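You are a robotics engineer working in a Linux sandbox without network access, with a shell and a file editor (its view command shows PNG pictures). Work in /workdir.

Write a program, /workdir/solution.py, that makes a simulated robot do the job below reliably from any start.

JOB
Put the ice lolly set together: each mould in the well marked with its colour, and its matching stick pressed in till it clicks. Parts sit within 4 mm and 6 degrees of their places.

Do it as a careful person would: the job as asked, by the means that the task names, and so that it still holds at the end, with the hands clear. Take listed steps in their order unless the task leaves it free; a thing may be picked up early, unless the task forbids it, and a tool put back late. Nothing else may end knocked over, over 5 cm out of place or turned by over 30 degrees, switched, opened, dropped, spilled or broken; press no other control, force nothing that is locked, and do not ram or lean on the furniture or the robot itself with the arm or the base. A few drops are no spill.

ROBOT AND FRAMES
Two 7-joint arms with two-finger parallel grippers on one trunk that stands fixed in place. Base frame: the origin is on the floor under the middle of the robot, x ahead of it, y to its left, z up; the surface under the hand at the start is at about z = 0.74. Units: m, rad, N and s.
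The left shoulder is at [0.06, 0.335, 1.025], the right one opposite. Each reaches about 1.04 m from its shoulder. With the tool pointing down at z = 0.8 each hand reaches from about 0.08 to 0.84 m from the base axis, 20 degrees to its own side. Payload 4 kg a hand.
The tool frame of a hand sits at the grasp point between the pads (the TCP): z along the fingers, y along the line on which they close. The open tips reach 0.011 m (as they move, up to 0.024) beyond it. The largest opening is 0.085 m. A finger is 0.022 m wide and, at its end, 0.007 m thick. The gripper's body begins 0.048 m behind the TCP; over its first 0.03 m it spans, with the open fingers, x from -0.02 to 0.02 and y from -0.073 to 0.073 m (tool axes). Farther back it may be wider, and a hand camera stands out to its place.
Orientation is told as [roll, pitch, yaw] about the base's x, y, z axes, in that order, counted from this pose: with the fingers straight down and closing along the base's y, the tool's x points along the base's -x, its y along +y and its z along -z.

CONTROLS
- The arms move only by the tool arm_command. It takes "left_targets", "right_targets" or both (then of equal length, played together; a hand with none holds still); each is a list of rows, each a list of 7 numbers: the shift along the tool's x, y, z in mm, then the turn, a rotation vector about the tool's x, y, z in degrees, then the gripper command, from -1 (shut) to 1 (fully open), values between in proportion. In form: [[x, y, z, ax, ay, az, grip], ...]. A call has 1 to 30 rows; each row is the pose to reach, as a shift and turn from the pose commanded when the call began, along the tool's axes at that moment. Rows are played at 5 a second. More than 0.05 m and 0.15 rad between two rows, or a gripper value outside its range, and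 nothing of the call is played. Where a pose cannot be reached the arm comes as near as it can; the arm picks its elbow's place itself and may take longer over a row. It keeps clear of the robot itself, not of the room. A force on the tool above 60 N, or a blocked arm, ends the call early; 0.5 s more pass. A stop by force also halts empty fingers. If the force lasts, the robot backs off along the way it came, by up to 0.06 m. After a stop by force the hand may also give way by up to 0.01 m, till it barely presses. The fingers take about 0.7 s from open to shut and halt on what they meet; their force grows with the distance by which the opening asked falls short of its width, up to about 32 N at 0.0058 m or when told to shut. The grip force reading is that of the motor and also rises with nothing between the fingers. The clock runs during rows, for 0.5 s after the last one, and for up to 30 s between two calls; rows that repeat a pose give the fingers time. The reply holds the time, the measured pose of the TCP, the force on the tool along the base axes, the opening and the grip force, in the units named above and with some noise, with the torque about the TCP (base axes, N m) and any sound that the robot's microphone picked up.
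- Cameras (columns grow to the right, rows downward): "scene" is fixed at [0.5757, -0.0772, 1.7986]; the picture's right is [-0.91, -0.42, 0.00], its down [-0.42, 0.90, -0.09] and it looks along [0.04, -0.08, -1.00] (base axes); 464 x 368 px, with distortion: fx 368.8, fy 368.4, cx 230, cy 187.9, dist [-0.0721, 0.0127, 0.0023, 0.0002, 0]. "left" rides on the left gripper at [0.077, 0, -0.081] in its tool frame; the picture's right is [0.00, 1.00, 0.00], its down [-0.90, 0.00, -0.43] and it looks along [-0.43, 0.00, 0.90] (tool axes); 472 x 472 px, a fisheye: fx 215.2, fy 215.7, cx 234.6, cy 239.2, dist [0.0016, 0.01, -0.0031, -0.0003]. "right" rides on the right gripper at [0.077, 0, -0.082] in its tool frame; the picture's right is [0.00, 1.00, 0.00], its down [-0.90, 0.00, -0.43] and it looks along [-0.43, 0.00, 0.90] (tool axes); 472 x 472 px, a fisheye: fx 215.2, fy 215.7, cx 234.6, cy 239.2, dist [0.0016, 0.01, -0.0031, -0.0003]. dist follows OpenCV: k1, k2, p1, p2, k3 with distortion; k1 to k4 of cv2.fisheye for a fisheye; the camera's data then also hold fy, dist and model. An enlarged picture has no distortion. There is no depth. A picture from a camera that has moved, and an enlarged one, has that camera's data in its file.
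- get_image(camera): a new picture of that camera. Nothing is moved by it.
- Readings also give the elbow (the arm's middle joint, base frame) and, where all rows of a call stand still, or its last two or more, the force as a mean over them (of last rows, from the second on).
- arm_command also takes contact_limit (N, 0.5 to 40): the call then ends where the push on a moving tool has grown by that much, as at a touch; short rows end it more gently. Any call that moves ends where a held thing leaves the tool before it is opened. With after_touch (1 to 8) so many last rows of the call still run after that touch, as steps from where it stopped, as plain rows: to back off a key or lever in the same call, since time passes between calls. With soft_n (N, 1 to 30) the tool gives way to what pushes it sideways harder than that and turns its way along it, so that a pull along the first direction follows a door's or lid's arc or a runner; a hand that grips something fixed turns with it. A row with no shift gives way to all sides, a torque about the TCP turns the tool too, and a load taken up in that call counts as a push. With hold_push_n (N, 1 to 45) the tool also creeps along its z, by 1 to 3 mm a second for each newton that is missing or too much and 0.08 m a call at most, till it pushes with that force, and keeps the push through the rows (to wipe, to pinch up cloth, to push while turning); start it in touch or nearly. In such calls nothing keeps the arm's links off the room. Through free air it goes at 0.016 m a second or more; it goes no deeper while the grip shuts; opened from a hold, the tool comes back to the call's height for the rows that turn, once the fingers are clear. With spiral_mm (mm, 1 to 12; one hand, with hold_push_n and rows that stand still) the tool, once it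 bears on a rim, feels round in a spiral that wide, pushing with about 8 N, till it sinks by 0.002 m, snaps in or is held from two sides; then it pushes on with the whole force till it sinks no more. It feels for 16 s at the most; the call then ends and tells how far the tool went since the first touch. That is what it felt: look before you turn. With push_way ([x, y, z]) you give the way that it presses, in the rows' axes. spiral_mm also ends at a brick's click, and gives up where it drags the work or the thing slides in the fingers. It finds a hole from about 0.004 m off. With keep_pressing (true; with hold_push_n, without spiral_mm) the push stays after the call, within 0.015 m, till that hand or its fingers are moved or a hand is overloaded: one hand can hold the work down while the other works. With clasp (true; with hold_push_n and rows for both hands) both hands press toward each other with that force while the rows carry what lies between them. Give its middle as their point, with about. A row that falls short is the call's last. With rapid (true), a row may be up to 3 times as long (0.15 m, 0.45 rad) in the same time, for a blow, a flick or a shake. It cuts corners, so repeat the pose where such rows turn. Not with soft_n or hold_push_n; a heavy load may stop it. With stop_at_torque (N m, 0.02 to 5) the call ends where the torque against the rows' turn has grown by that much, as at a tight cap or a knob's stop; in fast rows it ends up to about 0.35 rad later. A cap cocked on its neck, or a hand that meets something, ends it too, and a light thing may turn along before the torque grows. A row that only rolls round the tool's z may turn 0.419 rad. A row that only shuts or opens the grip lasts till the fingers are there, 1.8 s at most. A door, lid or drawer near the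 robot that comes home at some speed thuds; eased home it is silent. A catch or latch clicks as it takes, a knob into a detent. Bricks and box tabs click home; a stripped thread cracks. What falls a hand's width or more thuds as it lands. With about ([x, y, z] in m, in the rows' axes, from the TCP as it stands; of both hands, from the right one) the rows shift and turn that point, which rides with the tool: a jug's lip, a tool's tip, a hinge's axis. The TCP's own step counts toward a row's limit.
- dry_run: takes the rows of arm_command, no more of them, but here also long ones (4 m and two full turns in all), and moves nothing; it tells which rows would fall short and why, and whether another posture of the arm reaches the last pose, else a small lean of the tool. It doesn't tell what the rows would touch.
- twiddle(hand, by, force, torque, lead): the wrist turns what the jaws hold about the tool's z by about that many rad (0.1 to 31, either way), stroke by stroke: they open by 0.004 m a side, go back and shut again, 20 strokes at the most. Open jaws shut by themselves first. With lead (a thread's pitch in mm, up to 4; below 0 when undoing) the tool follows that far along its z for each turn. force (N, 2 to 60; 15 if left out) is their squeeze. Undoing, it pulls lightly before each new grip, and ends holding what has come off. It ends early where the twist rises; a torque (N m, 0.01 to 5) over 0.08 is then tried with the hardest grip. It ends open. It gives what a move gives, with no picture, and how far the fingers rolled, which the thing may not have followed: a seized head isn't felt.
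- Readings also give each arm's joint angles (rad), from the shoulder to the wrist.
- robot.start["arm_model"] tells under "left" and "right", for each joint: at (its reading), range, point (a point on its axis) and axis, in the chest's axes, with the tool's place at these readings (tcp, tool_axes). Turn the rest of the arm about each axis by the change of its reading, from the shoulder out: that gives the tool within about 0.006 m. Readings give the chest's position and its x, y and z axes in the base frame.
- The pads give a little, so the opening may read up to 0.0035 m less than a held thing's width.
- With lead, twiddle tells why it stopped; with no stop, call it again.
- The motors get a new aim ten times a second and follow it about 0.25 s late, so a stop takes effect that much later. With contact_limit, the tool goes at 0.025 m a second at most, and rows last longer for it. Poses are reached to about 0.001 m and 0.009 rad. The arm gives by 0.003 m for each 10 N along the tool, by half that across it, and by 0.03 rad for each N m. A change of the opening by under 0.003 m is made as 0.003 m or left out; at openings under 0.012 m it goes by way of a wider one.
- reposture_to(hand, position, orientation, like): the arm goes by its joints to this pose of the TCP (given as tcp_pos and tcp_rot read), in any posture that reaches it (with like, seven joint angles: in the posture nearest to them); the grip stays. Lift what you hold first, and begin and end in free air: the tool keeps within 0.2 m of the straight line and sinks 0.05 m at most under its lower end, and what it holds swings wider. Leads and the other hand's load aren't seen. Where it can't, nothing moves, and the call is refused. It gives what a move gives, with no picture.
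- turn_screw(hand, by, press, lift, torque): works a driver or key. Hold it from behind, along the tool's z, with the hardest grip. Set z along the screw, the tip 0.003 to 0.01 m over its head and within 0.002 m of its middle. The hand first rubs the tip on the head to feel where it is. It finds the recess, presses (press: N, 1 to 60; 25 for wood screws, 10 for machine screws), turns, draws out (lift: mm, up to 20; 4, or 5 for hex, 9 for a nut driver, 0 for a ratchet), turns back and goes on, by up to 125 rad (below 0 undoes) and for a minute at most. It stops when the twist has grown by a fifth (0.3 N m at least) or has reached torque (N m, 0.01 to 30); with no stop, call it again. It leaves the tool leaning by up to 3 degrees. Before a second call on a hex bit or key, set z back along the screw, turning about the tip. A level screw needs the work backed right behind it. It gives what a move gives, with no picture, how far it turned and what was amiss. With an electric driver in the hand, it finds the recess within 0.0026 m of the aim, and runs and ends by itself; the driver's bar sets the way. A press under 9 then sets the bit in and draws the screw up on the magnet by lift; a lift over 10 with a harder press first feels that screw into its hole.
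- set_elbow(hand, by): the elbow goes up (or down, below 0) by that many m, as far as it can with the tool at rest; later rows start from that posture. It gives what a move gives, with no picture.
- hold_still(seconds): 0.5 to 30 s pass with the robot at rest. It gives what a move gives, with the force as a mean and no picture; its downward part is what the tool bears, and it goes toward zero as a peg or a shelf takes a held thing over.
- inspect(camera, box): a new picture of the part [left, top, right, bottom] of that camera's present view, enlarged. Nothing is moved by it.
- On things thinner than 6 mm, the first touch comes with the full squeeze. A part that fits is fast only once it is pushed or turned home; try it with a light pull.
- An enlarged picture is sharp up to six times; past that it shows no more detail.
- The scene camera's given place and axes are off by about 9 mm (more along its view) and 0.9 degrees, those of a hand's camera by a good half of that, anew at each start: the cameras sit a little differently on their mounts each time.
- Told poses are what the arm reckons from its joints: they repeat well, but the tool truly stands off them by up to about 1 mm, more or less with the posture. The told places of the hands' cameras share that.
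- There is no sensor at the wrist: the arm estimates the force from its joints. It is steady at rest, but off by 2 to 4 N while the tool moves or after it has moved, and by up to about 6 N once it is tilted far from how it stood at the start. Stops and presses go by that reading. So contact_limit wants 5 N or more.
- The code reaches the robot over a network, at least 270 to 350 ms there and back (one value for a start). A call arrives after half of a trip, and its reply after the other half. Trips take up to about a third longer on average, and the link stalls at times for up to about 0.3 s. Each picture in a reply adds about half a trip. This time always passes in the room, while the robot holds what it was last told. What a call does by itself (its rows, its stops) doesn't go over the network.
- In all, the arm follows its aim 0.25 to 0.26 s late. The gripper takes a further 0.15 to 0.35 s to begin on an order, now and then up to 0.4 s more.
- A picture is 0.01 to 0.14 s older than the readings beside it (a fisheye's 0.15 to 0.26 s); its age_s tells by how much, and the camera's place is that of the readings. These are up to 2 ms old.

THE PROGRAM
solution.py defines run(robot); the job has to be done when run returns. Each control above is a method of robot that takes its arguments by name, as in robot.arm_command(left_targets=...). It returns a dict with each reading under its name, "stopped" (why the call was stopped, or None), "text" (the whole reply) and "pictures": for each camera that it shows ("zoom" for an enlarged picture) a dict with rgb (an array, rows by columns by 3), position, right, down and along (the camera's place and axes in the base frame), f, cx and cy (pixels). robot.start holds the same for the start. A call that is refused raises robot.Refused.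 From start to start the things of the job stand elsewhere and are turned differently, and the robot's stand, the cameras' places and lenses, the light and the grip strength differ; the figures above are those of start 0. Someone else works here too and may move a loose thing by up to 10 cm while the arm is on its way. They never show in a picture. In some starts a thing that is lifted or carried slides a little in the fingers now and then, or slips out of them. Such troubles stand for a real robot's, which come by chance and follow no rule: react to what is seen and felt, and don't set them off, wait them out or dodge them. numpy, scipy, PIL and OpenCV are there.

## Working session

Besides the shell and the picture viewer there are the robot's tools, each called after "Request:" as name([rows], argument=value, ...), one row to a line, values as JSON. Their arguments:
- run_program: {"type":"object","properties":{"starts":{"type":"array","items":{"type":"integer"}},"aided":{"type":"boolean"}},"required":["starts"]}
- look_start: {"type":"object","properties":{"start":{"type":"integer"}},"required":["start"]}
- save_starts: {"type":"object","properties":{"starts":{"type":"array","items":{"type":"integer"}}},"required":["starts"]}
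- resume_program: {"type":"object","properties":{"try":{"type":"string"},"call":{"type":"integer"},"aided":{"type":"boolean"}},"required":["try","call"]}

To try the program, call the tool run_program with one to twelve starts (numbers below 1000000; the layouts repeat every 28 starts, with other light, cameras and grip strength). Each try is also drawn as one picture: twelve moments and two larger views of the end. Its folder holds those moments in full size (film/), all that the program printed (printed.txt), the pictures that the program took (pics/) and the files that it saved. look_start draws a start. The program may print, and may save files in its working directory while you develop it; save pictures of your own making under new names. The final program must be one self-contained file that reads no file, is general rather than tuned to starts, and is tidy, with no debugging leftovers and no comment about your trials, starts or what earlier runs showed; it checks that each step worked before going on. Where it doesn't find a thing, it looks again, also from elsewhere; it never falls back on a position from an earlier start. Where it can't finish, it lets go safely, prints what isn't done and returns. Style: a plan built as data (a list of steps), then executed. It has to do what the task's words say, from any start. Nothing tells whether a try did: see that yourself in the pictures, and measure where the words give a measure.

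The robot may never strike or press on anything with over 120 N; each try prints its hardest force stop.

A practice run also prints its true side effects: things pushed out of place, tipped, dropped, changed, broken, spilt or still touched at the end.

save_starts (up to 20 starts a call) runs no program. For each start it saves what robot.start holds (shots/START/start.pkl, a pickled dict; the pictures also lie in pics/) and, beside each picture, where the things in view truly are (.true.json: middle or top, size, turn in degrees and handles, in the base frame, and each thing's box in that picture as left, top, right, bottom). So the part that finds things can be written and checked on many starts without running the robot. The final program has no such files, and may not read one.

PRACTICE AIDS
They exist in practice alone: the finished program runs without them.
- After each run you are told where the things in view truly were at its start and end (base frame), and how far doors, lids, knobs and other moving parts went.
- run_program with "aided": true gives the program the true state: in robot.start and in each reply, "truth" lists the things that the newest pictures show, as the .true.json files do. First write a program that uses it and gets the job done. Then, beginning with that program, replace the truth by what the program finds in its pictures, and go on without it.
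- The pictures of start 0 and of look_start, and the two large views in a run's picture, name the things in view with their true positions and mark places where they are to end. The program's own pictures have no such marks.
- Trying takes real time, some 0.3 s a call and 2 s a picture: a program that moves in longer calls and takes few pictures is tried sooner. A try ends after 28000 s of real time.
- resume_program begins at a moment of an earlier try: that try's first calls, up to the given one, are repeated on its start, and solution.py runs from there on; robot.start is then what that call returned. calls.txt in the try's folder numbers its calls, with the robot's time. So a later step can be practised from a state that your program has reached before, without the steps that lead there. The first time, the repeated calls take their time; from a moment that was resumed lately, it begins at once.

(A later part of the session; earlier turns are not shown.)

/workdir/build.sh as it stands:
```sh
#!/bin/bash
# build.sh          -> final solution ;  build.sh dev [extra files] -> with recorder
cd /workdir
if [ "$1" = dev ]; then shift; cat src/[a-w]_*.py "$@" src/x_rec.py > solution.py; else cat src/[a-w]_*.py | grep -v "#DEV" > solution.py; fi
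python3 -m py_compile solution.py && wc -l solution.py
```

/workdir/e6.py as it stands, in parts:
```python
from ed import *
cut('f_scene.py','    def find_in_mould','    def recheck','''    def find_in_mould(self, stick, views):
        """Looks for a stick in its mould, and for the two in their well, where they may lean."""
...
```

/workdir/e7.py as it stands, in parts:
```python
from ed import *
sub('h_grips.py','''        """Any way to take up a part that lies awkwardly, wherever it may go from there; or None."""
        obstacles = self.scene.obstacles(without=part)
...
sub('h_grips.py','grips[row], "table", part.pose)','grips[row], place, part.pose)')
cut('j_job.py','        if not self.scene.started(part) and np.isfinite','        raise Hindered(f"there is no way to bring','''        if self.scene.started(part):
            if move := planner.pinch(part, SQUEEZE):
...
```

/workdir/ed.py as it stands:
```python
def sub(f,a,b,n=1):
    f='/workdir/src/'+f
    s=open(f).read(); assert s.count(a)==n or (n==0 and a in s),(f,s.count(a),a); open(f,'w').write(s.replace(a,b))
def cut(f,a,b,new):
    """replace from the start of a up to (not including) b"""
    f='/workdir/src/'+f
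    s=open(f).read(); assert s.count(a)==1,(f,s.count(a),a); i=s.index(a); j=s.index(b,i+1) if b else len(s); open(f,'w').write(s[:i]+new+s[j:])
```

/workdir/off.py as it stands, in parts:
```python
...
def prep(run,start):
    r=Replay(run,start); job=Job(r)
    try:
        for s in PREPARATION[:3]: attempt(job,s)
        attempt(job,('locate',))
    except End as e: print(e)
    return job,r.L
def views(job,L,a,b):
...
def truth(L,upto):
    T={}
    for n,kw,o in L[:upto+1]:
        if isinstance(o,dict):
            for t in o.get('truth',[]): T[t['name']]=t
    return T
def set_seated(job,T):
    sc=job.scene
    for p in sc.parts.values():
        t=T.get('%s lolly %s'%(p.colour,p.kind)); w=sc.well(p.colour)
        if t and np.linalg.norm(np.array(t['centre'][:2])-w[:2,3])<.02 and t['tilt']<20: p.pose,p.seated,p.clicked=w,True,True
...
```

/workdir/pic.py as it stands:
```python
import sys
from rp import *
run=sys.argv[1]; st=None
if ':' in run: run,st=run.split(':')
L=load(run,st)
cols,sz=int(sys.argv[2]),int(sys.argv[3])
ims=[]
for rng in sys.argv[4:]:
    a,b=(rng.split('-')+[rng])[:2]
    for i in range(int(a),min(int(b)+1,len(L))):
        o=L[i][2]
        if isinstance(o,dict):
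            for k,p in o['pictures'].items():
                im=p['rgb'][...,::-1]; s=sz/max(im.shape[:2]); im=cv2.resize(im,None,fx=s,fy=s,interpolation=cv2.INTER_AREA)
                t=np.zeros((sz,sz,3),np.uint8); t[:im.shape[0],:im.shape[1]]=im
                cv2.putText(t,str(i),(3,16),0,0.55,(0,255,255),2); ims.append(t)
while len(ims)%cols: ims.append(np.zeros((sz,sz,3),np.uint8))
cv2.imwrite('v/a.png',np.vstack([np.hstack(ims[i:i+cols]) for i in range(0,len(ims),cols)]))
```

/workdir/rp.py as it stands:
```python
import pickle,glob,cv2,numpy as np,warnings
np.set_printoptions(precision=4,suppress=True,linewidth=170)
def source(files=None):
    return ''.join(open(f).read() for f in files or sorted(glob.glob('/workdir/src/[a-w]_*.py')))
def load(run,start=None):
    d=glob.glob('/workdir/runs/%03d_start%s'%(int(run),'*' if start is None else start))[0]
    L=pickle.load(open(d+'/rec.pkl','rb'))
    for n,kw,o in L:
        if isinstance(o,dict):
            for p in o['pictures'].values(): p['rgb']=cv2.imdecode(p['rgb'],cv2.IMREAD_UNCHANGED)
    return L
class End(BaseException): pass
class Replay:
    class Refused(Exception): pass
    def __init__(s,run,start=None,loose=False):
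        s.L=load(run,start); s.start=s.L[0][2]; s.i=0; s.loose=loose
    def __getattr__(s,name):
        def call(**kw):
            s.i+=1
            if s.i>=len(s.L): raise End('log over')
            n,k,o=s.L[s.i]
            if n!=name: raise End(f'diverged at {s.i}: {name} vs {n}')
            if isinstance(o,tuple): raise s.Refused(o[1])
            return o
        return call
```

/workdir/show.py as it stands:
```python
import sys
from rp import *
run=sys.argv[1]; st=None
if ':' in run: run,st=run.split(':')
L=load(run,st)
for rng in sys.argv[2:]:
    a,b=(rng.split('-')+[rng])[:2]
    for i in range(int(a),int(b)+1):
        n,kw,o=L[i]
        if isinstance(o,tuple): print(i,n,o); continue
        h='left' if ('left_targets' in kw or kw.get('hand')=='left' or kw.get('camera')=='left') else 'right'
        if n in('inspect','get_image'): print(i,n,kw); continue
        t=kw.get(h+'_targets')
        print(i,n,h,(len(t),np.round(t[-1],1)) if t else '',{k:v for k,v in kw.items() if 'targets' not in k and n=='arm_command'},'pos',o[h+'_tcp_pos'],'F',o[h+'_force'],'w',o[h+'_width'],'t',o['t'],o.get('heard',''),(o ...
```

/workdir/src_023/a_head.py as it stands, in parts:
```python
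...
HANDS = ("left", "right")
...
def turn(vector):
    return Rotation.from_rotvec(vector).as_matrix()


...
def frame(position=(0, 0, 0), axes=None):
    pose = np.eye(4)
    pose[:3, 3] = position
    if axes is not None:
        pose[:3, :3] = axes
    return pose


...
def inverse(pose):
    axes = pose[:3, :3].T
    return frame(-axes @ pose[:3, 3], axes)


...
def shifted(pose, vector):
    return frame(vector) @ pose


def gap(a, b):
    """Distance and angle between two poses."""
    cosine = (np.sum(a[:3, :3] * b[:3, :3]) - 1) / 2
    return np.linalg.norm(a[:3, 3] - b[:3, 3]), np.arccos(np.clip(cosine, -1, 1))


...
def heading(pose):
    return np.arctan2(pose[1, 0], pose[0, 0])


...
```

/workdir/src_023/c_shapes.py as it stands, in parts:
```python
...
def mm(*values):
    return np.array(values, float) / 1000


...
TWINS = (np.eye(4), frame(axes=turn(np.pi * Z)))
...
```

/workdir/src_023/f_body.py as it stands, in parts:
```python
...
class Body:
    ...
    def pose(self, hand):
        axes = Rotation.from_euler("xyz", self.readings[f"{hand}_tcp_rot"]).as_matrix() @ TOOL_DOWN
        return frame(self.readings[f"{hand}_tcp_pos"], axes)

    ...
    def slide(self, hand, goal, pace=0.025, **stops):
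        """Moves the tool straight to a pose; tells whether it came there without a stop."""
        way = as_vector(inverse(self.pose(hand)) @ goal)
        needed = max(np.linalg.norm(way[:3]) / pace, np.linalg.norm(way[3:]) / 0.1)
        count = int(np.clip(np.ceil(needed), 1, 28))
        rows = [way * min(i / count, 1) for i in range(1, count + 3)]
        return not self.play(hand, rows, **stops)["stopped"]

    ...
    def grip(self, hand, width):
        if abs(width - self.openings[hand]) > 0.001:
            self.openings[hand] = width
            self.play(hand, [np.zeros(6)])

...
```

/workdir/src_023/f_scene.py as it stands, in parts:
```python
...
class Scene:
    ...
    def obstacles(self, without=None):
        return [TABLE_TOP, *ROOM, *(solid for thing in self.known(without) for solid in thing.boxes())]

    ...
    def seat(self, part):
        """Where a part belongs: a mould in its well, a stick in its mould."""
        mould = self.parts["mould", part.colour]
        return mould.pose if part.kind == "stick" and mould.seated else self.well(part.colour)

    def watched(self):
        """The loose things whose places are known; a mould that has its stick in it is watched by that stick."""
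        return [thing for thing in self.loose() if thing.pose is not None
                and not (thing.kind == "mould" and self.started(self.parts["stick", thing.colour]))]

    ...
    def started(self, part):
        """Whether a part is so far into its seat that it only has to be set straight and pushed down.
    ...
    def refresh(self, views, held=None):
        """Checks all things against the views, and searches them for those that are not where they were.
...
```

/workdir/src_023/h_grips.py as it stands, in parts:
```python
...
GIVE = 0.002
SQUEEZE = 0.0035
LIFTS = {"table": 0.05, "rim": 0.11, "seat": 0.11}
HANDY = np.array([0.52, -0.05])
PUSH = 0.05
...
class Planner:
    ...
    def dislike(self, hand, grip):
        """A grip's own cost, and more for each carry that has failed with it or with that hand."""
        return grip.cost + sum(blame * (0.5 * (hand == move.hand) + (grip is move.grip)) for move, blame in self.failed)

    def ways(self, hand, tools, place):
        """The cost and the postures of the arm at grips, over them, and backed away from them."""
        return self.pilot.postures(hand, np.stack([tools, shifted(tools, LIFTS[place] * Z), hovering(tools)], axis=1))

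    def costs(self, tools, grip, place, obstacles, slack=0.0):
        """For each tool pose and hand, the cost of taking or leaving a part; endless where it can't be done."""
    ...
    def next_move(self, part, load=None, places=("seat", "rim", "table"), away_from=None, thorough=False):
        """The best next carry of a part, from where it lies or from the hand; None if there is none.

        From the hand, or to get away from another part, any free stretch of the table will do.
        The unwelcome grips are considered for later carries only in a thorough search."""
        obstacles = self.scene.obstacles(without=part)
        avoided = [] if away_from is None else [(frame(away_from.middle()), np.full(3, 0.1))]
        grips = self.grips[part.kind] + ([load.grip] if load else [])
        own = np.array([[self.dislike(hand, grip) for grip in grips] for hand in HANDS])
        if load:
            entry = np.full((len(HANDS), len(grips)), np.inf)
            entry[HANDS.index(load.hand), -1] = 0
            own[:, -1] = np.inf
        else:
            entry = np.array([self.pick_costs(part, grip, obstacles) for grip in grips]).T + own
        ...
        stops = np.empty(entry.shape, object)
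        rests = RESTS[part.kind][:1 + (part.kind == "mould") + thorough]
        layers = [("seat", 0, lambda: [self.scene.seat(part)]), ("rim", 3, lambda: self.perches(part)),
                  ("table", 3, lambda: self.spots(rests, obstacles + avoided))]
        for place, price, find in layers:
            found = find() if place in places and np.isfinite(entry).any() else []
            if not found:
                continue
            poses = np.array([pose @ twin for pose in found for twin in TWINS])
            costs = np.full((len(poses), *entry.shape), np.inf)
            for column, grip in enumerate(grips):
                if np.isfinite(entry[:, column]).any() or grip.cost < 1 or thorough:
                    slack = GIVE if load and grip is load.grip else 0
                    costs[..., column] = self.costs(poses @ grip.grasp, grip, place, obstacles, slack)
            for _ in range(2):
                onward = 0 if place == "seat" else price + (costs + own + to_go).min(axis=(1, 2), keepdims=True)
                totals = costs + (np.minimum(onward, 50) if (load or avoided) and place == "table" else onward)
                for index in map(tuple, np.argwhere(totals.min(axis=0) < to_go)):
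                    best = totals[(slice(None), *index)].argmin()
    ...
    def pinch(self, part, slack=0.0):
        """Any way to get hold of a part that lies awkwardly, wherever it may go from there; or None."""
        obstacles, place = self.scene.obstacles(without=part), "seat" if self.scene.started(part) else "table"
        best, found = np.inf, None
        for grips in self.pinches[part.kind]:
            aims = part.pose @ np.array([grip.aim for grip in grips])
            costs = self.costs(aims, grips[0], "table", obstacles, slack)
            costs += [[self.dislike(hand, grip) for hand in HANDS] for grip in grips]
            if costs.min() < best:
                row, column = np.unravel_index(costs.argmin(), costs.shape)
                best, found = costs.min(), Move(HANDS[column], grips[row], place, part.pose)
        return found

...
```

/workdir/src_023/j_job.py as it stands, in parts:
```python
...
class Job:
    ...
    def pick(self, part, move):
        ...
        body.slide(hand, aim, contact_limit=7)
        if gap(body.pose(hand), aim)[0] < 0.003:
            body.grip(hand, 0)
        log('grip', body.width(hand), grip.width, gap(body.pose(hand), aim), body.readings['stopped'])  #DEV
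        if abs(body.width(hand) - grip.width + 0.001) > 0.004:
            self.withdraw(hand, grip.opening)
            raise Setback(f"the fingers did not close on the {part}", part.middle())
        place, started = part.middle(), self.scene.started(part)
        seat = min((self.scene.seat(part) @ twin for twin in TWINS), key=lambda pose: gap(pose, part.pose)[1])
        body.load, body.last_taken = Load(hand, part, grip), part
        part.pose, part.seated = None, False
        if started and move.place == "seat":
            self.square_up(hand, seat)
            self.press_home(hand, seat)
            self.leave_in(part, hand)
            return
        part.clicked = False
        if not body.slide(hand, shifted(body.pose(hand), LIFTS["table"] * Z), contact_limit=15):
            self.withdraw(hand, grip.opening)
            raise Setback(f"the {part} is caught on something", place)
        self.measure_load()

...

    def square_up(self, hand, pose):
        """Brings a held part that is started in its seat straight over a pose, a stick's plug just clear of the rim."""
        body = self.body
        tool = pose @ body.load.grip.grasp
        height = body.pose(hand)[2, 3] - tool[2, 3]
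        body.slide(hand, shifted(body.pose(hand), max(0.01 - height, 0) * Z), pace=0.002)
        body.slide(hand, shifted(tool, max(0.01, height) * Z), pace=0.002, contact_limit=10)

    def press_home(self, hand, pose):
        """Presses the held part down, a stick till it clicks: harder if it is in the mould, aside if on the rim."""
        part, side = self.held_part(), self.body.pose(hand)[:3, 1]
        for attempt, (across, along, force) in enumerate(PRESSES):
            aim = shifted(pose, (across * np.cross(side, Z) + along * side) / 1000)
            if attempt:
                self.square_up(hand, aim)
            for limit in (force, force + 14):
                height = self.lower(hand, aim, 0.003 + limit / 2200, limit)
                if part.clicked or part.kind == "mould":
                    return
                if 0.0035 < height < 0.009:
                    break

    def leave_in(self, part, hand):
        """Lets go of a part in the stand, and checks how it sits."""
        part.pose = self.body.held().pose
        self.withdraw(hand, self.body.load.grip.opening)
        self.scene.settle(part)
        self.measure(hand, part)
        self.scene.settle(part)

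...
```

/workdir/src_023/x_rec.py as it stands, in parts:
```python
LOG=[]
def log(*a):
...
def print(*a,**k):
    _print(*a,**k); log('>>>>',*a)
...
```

View /workdir/runs/023_start540375/film.png

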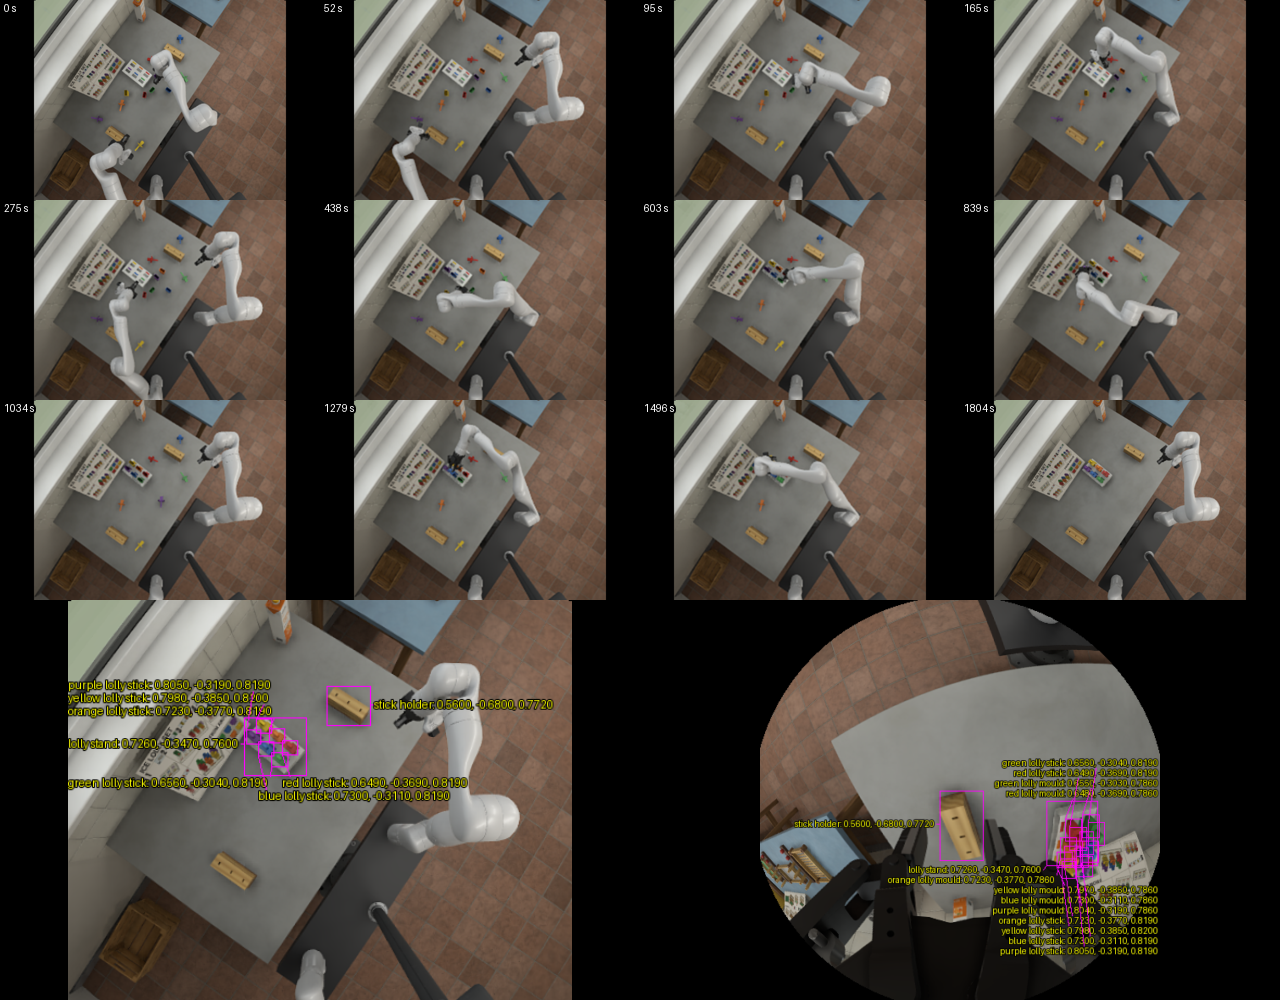

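```bash
cd /workdir && python3 show.py 23:540375 314-326 | cut -c1-250; python3 - <<'EOF'
import pickle,numpy as np
L=pickle.load(open('/workdir/runs/023_start540375/rec.pkl','rb'))
for i in range(317,324):
    n,kw,o=L[i]
    if isinstance(o,dict): print(i,o['text'][:260].replace('\n',' | '), np.round(o['right_joint angles'],2))
print(L[0][2]['arm_model']['right']['range'])
EOF
python3 pic.py 23:540375 3 400 297-338
```

```text
314 inspect {'camera': 'right', 'box': [182, 197, 283, 297]}
315 arm_command right (3, array([-0.1,  0.1,  9.9, -0. , -0.1, -0.1, -0.1])) {} pos [0.7711, -0.3133, 0.9163] F [0.8, -0.4, 2.1] w 0.0387 t 703.5  
316 arm_command right (4, array([-0.7, -0.6, 35.2, -0. , -0.1, -0.1, -0.1])) {'contact_limit': 7} pos [0.7898, -0.3163, 0.8862] F [0.7, -0.4, 0.4] w 0.0387 t 706.3  
317 arm_command right (1, array([ 0.,  0.,  0.,  0.,  0.,  0., -1.])) {} pos [0.7895, -0.316, 0.886] F [1.3, -0.9, 0.5] w 0.0279 t 707.9  
318 arm_command right (4, array([ 1.5, -0.1, -2.3,  0. ,  0. ,  0. , -1. ])) {} pos [0.7896, -0.316, 0.8888] F [0.2, -1.6, 0.4] w 0.0279 t 709.6  
319 arm_command right (16, array([  6.8, -16.9,   5.4, -46.2,   4.4,  63.5,  -1. ])) {'contact_limit': 10} pos [0.7982, -0.3051, 0.8894] F [0.4, -0.9, -0.6] w 0.0279 t 713.1  
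320 arm_command right (13, array([-13.1,  -4.7,  15.3, -10.4,   1. ,  13.7,  -1. ])) {'contact_limit': 14} pos [0.7963, -0.3059, 0.8865] F [-0.1, -1.3, 0.8] w 0.0279 t 714.6  
321 arm_command ('refused', 'row 1 steps farther than a row can; nothing moved')
322 arm_command right (11, array([ 106.7,   65.7, -170.9,    0.1,    0.1,    0. ,   -1. ])) {} pos [0.7264, -0.3083, 1.087] F [1.0, 0.5, -0.3] w 0.0279 t 718.0  
323 arm_command right (9, array([ 65.3, 153.5,  46.3, -10.4, -11.5,  36.1,  -1. ])) {} pos [0.5914, -0.4169, 1.0839] F [-0.7, -0.7, 0.1] w 0.0279 t 720.7  
324 arm_command right (1, array([0., 0., 0., 0., 0., 0., 0.])) {} pos [0.5914, -0.4168, 1.0841] F [-0.5, -0.8, 0.4] w 0.0429 t 722.1 thud 
325 arm_command right (1, array([ 0.,  0.,  0.,  0.,  0.,  0., -1.])) {} pos [0.5914, -0.4168, 1.0841] F [-0.5, -0.8, 0.4] w 0.0 t 724.2  
326 arm_command right (7, array([-91.4,  -2.2, 117.3, -13.5,  -7. ,  16.1,  -1. ])) {} pos [0.6327, -0.3861, 0.9445] F [0.3, 0.3, 1.2] w 0.0 t 726.5  
317 t: 707.9 | left_tcp_pos: [0.3302, 0.6194, 1.0799] | left_tcp_rot: [-0.002, -0.096, 0.297] | left_force: [1.5, -0.9, 0.3] | left_mean force: [1.44, -1.02, 0.25] | left_torque: [0.05, 0.05, -0.01] | left_width: 0.0851 | left_finger_force: 0.0 | left_joint angles: [-0.545, 0.143 [-0.03  0.82 -0.22  1.33  0.66  0.52 -0.87]
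318 t: 709.6 | left_tcp_pos: [0.3302, 0.6194, 1.0799] | left_tcp_rot: [-0.002, -0.096, 0.297] | left_force: [1.4, -1.1, 0.3] | left_mean force: [1.43, -1.02, 0.26] | left_torque: [0.08, 0.05, -0.01] | left_width: 0.0851 | left_finger_force: 0.1 | left_joint angles: [-0.545, 0.143 [-0.03  0.82 -0.22  1.33  0.66  0.53 -0.87]
319 t: 713.1 | left_tcp_pos: [0.3302, 0.6194, 1.0799] | left_tcp_rot: [-0.002, -0.096, 0.297] | left_force: [1.0, -1.1, 0.1] | left_torque: [0.08, -0.01, -0.01] | left_width: 0.0851 | left_finger_force: 0.1 | left_joint angles: [-0.545, 0.145, 0.379, 1.606, -0.113, 1.326, -2.49 [ 0.28  1.39  0.14  0.04  0.48  1.71 -1.54]
320 t: 714.6 | left_tcp_pos: [0.3302, 0.6194, 1.0799] | left_tcp_rot: [-0.002, -0.096, 0.297] | left_force: [1.2, -1.2, 0.3] | left_torque: [0.09, 0.01, 0.0] | left_width: 0.0851 | left_finger_force: 0.1 | left_joint angles: [-0.545, 0.143, 0.379, 1.606, -0.113, 1.326, -2.498] |  [ 0.28  1.4   0.16  0.04  0.47  1.72 -1.56]
322 t: 718.0 | left_tcp_pos: [0.3302, 0.6194, 1.0799] | left_tcp_rot: [-0.002, -0.096, 0.297] | left_force: [1.1, -1.1, 0.4] | left_mean force: [1.17, -1.11, 0.31] | left_torque: [0.1, 0.01, -0.02] | left_width: 0.0851 | left_finger_force: 0.0 | left_joint angles: [-0.545, 0.143, [ 0.32  1.02  0.19  0.24  0.48  1.86 -1.46]
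323 t: 720.7 | left_tcp_pos: [0.3302, 0.6193, 1.0799] | left_tcp_rot: [-0.002, -0.096, 0.297] | left_force: [1.6, 0.4, -0.5] | left_torque: [-0.17, 0.04, -0.07] | left_width: 0.0851 | left_finger_force: 0.1 | left_joint angles: [-0.543, 0.143, 0.379, 1.606, -0.113, 1.326, -2.49 [ 0.14  0.56  0.18  1.04  0.28  1.56 -2.04]
[[-3.05433, 3.05433], [-2.19911, 2.19911], [-3.05433, 3.05433], [0.03491, 2.53073], [-3.05433, 3.05433], [-2.04204, 2.04204], [-3.05433, 3.05433]]
```

View /workdir/v/a.png

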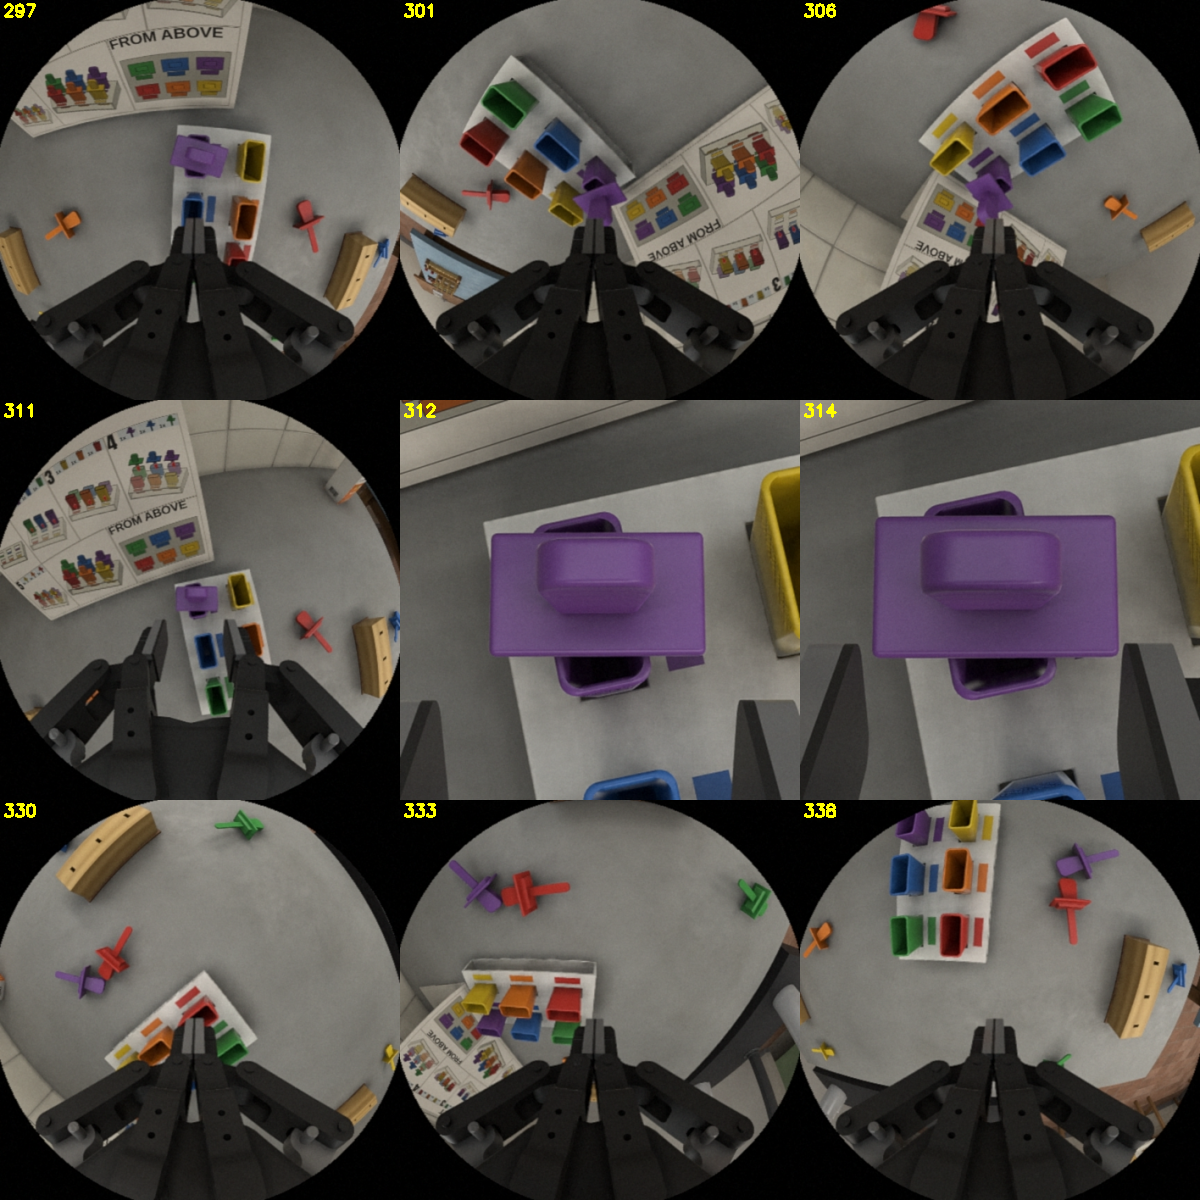

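```bash
cd /workdir && python3 - <<'EOF'
from ed import *
sub('f_scene.py','''    def watched(self):''','''    def seat_like(self, part, pose):
        """A part's seat, the way round that is nearer to a pose."""
        return min((self.seat(part) @ twin for twin in TWINS), key=lambda seat: gap(seat, pose)[1])

    def watched(self):''')
sub('j_job.py','''        seat = min((self.scene.seat(part) @ twin for twin in TWINS), key=lambda pose: gap(pose, part.pose)[1])
''','')
sub('j_job.py','''            self.square_up(hand, seat)
            self.press_home(hand, seat)
            self.leave_in(part, hand)
''','''            seat = self.scene.seat_like(part, move.pose)
            if self.square_up(hand, seat):
                self.press_home(hand, seat)
            self.leave_in(part, hand)
''')
cut('j_job.py','    def square_up(self, hand, pose):','    def press_home','''    def square_up(self, hand, pose):
        """Brings a held part that is started in its seat straight over a pose; tells whether it came there.

        A stick's plug is kept just clear of the rim."""
        body = self.body
        tool = pose @ body.load.grip.grasp
        height = body.pose(hand)[2, 3] - tool[2, 3]
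        over = shifted(tool, max(0.01, height) * Z)
        body.slide(hand, shifted(body.pose(hand), max(0.01 - height, 0) * Z), pace=0.002)
        body.slide(hand, over, pace=0.002, contact_limit=10)
        return np.all(np.array(gap(body.pose(hand), over)) < (0.008, 0.12))

''')
sub('h_grips.py','''            poses = np.array([pose @ twin for pose in found for twin in TWINS])
''','''            poses = np.array([pose @ twin for pose in found for twin in TWINS
                              if place != "seat" or not started or gap(pose @ twin, part.pose)[1] < TWIST])
''')
sub('h_grips.py','''        obstacles = self.scene.obstacles(without=part)
        avoided =''','''        obstacles, started = self.scene.obstacles(without=part), self.scene.started(part)
        avoided =''')
sub('h_grips.py','''SQUEEZE = 0.0035
''','''SQUEEZE = 0.0035
TWIST = 2.0
''')
sub('h_grips.py','''            costs += [[self.dislike(hand, grip) for hand in HANDS] for grip in grips]
''','''            costs += [[self.dislike(hand, grip) for hand in HANDS] for grip in grips]
            if place == "seat":
                ends = self.scene.seat_like(part, part.pose) @ np.array([grip.grasp for grip in grips])
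                costs += np.minimum(self.costs(ends, grips[0], "table", obstacles, slack), 10)
''')
EOF
cat > t23.py <<'EOF'
from off import *
for run,start,a,b,col in [(23,540375,294,306,'purple'),(22,540375,294,306,'purple')]:
    job,L=prep(run,start); T=truth(load(22,start),b) if run==23 else truth(L,b); set_seated(job,T); sc=job.scene
    p=sc.parts['stick',col]; p.pose,p.seated,p.clicked=None,False,False
    V=views(job,L,a,b); sc.refresh(V); P0=p.pose.copy(); seat=sc.seat(p)
    print(run,'yaw off',np.degrees(heading(inverse(seat)@P0)).round(),'height',(1000*(P0[2,3]-seat[2,3])).round(),sc.started(p))
    for yaw in ([None]+list(range(-90,90,15)) if run==23 else [None]):
        if yaw is not None: p.pose=seat@frame(mm(0,0,14),turn(np.radians(yaw)*Z))
        t=time.process_time(); m=job.planner.next_move(p,None,('seat',)); how='usual'
        if m is None: m=job.planner.pinch(p,SQUEEZE); how='pinch'
        end=sc.seat_like(p,m.pose); del LOG[:]; log(m)
        print(' ',yaw,how,LOG[0],'turn %.0f'%np.degrees(gap(end,p.pose)[1]),'reach',job.planner.ways(m.hand,(end@m.grip.grasp)[None],'table')[0].round(1),'%.1fs'%(time.process_time()-t))
EOF
cat rp.py | head -20; python3 t23.py 2>&1 | cut -c1-200
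```

```text
import pickle,glob,cv2,numpy as np,warnings
np.set_printoptions(precision=4,suppress=True,linewidth=170)
def source(files=None):
    return ''.join(open(f).read() for f in files or sorted(glob.glob('/workdir/src/[a-w]_*.py')))
def load(run,start=None):
    d=glob.glob('/workdir/runs/%03d_start%s'%(int(run),'*' if start is None else start))[0]
    L=pickle.load(open(d+'/rec.pkl','rb'))
    for n,kw,o in L:
        if isinstance(o,dict):
            for p in o['pictures'].values(): p['rgb']=cv2.imdecode(p['rgb'],cv2.IMREAD_UNCHANGED)
    return L
class End(BaseException): pass
class Replay:
    class Refused(Exception): pass
    def __init__(s,run,start=None,loose=False):
        s.L=load(run,start); s.start=s.L[0][2]; s.i=0; s.loose=loose
    def __getattr__(s,name):
        def call(**kw):
            s.i+=1
            if s.i>=len(s.L): raise End('log over')
23 yaw off 78.0 height 7.0 True
  None pinch [0] right 12/-36skew seat [ 0.8   -0.318] turn 79 reach [0.5] 0.5s
  -90 pinch [0] right 12/18skew seat [ 0.801 -0.316] turn 90 reach [0.2] 0.5s
  -75 pinch [0] right 12/36skew seat [ 0.801 -0.316] turn 75 reach [0.2] 0.5s
  -60 usual [0] right 12/-42 seat [ 0.801 -0.316] turn 60 reach [0.5] 0.1s
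  -45 usual [0] right 12/-30 seat [ 0.801 -0.316] turn 45 reach [0.5] 0.1s
  -30 usual [0] right 12/-30 seat [ 0.801 -0.316] turn 30 reach [0.5] 0.1s
  -15 usual [0] right 12/-42 seat [ 0.801 -0.316] turn 15 reach [0.5] 0.1s
  0 usual [0] right 12/-30 seat [ 0.801 -0.316] turn 0 reach [0.5] 0.1s
  15 usual [0] right 12/-30 seat [ 0.801 -0.316] turn 15 reach [0.5] 0.1s
  30 usual [0] right 12/-30 seat [ 0.801 -0.316] turn 30 reach [0.5] 0.1s
  45 usual [0] right 12/-30 seat [ 0.801 -0.316] turn 45 reach [0.5] 0.1s
  60 usual [0] right 12/-30 seat [ 0.801 -0.316] turn 60 reach [0.5] 0.1s
  75 usual [0] right 12/-42 seat [ 0.801 -0.316] turn 75 reach [0.5] 0.1s
22 yaw off 54.0 height 16.0 True
  None usual [0] right 12/-30 seat [ 0.801 -0.315] turn 54 reach [0.5] 0.1s
```

```bash
cd /workdir && ./build.sh && awk 'length>120{print FILENAME": "FNR": "length}' solution.py; grep -n "log(\|last_cost\|DEV\|traceback\|open(\|truth\|pickle" solution.py; rm -rf src_024; cp -r src src_024; cp solution.py final_024.py; python3 - <<'EOF'
import random,glob
used={int(d.split('start')[1]) for d in glob.glob('/workdir/runs/*_start*')}
random.seed(24); s=[28*random.randrange(1000,35000)+l for l in (9,10,11,12,13,15,16,17,18,19,20,21)]; print(s,used&set(s))
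EOF
```

```text
2166 solution.py
[730557, 363058, 428523, 335060, 384173, 338815, 196436, 305637, 548006, 51343, 837948, 886361] set()
```

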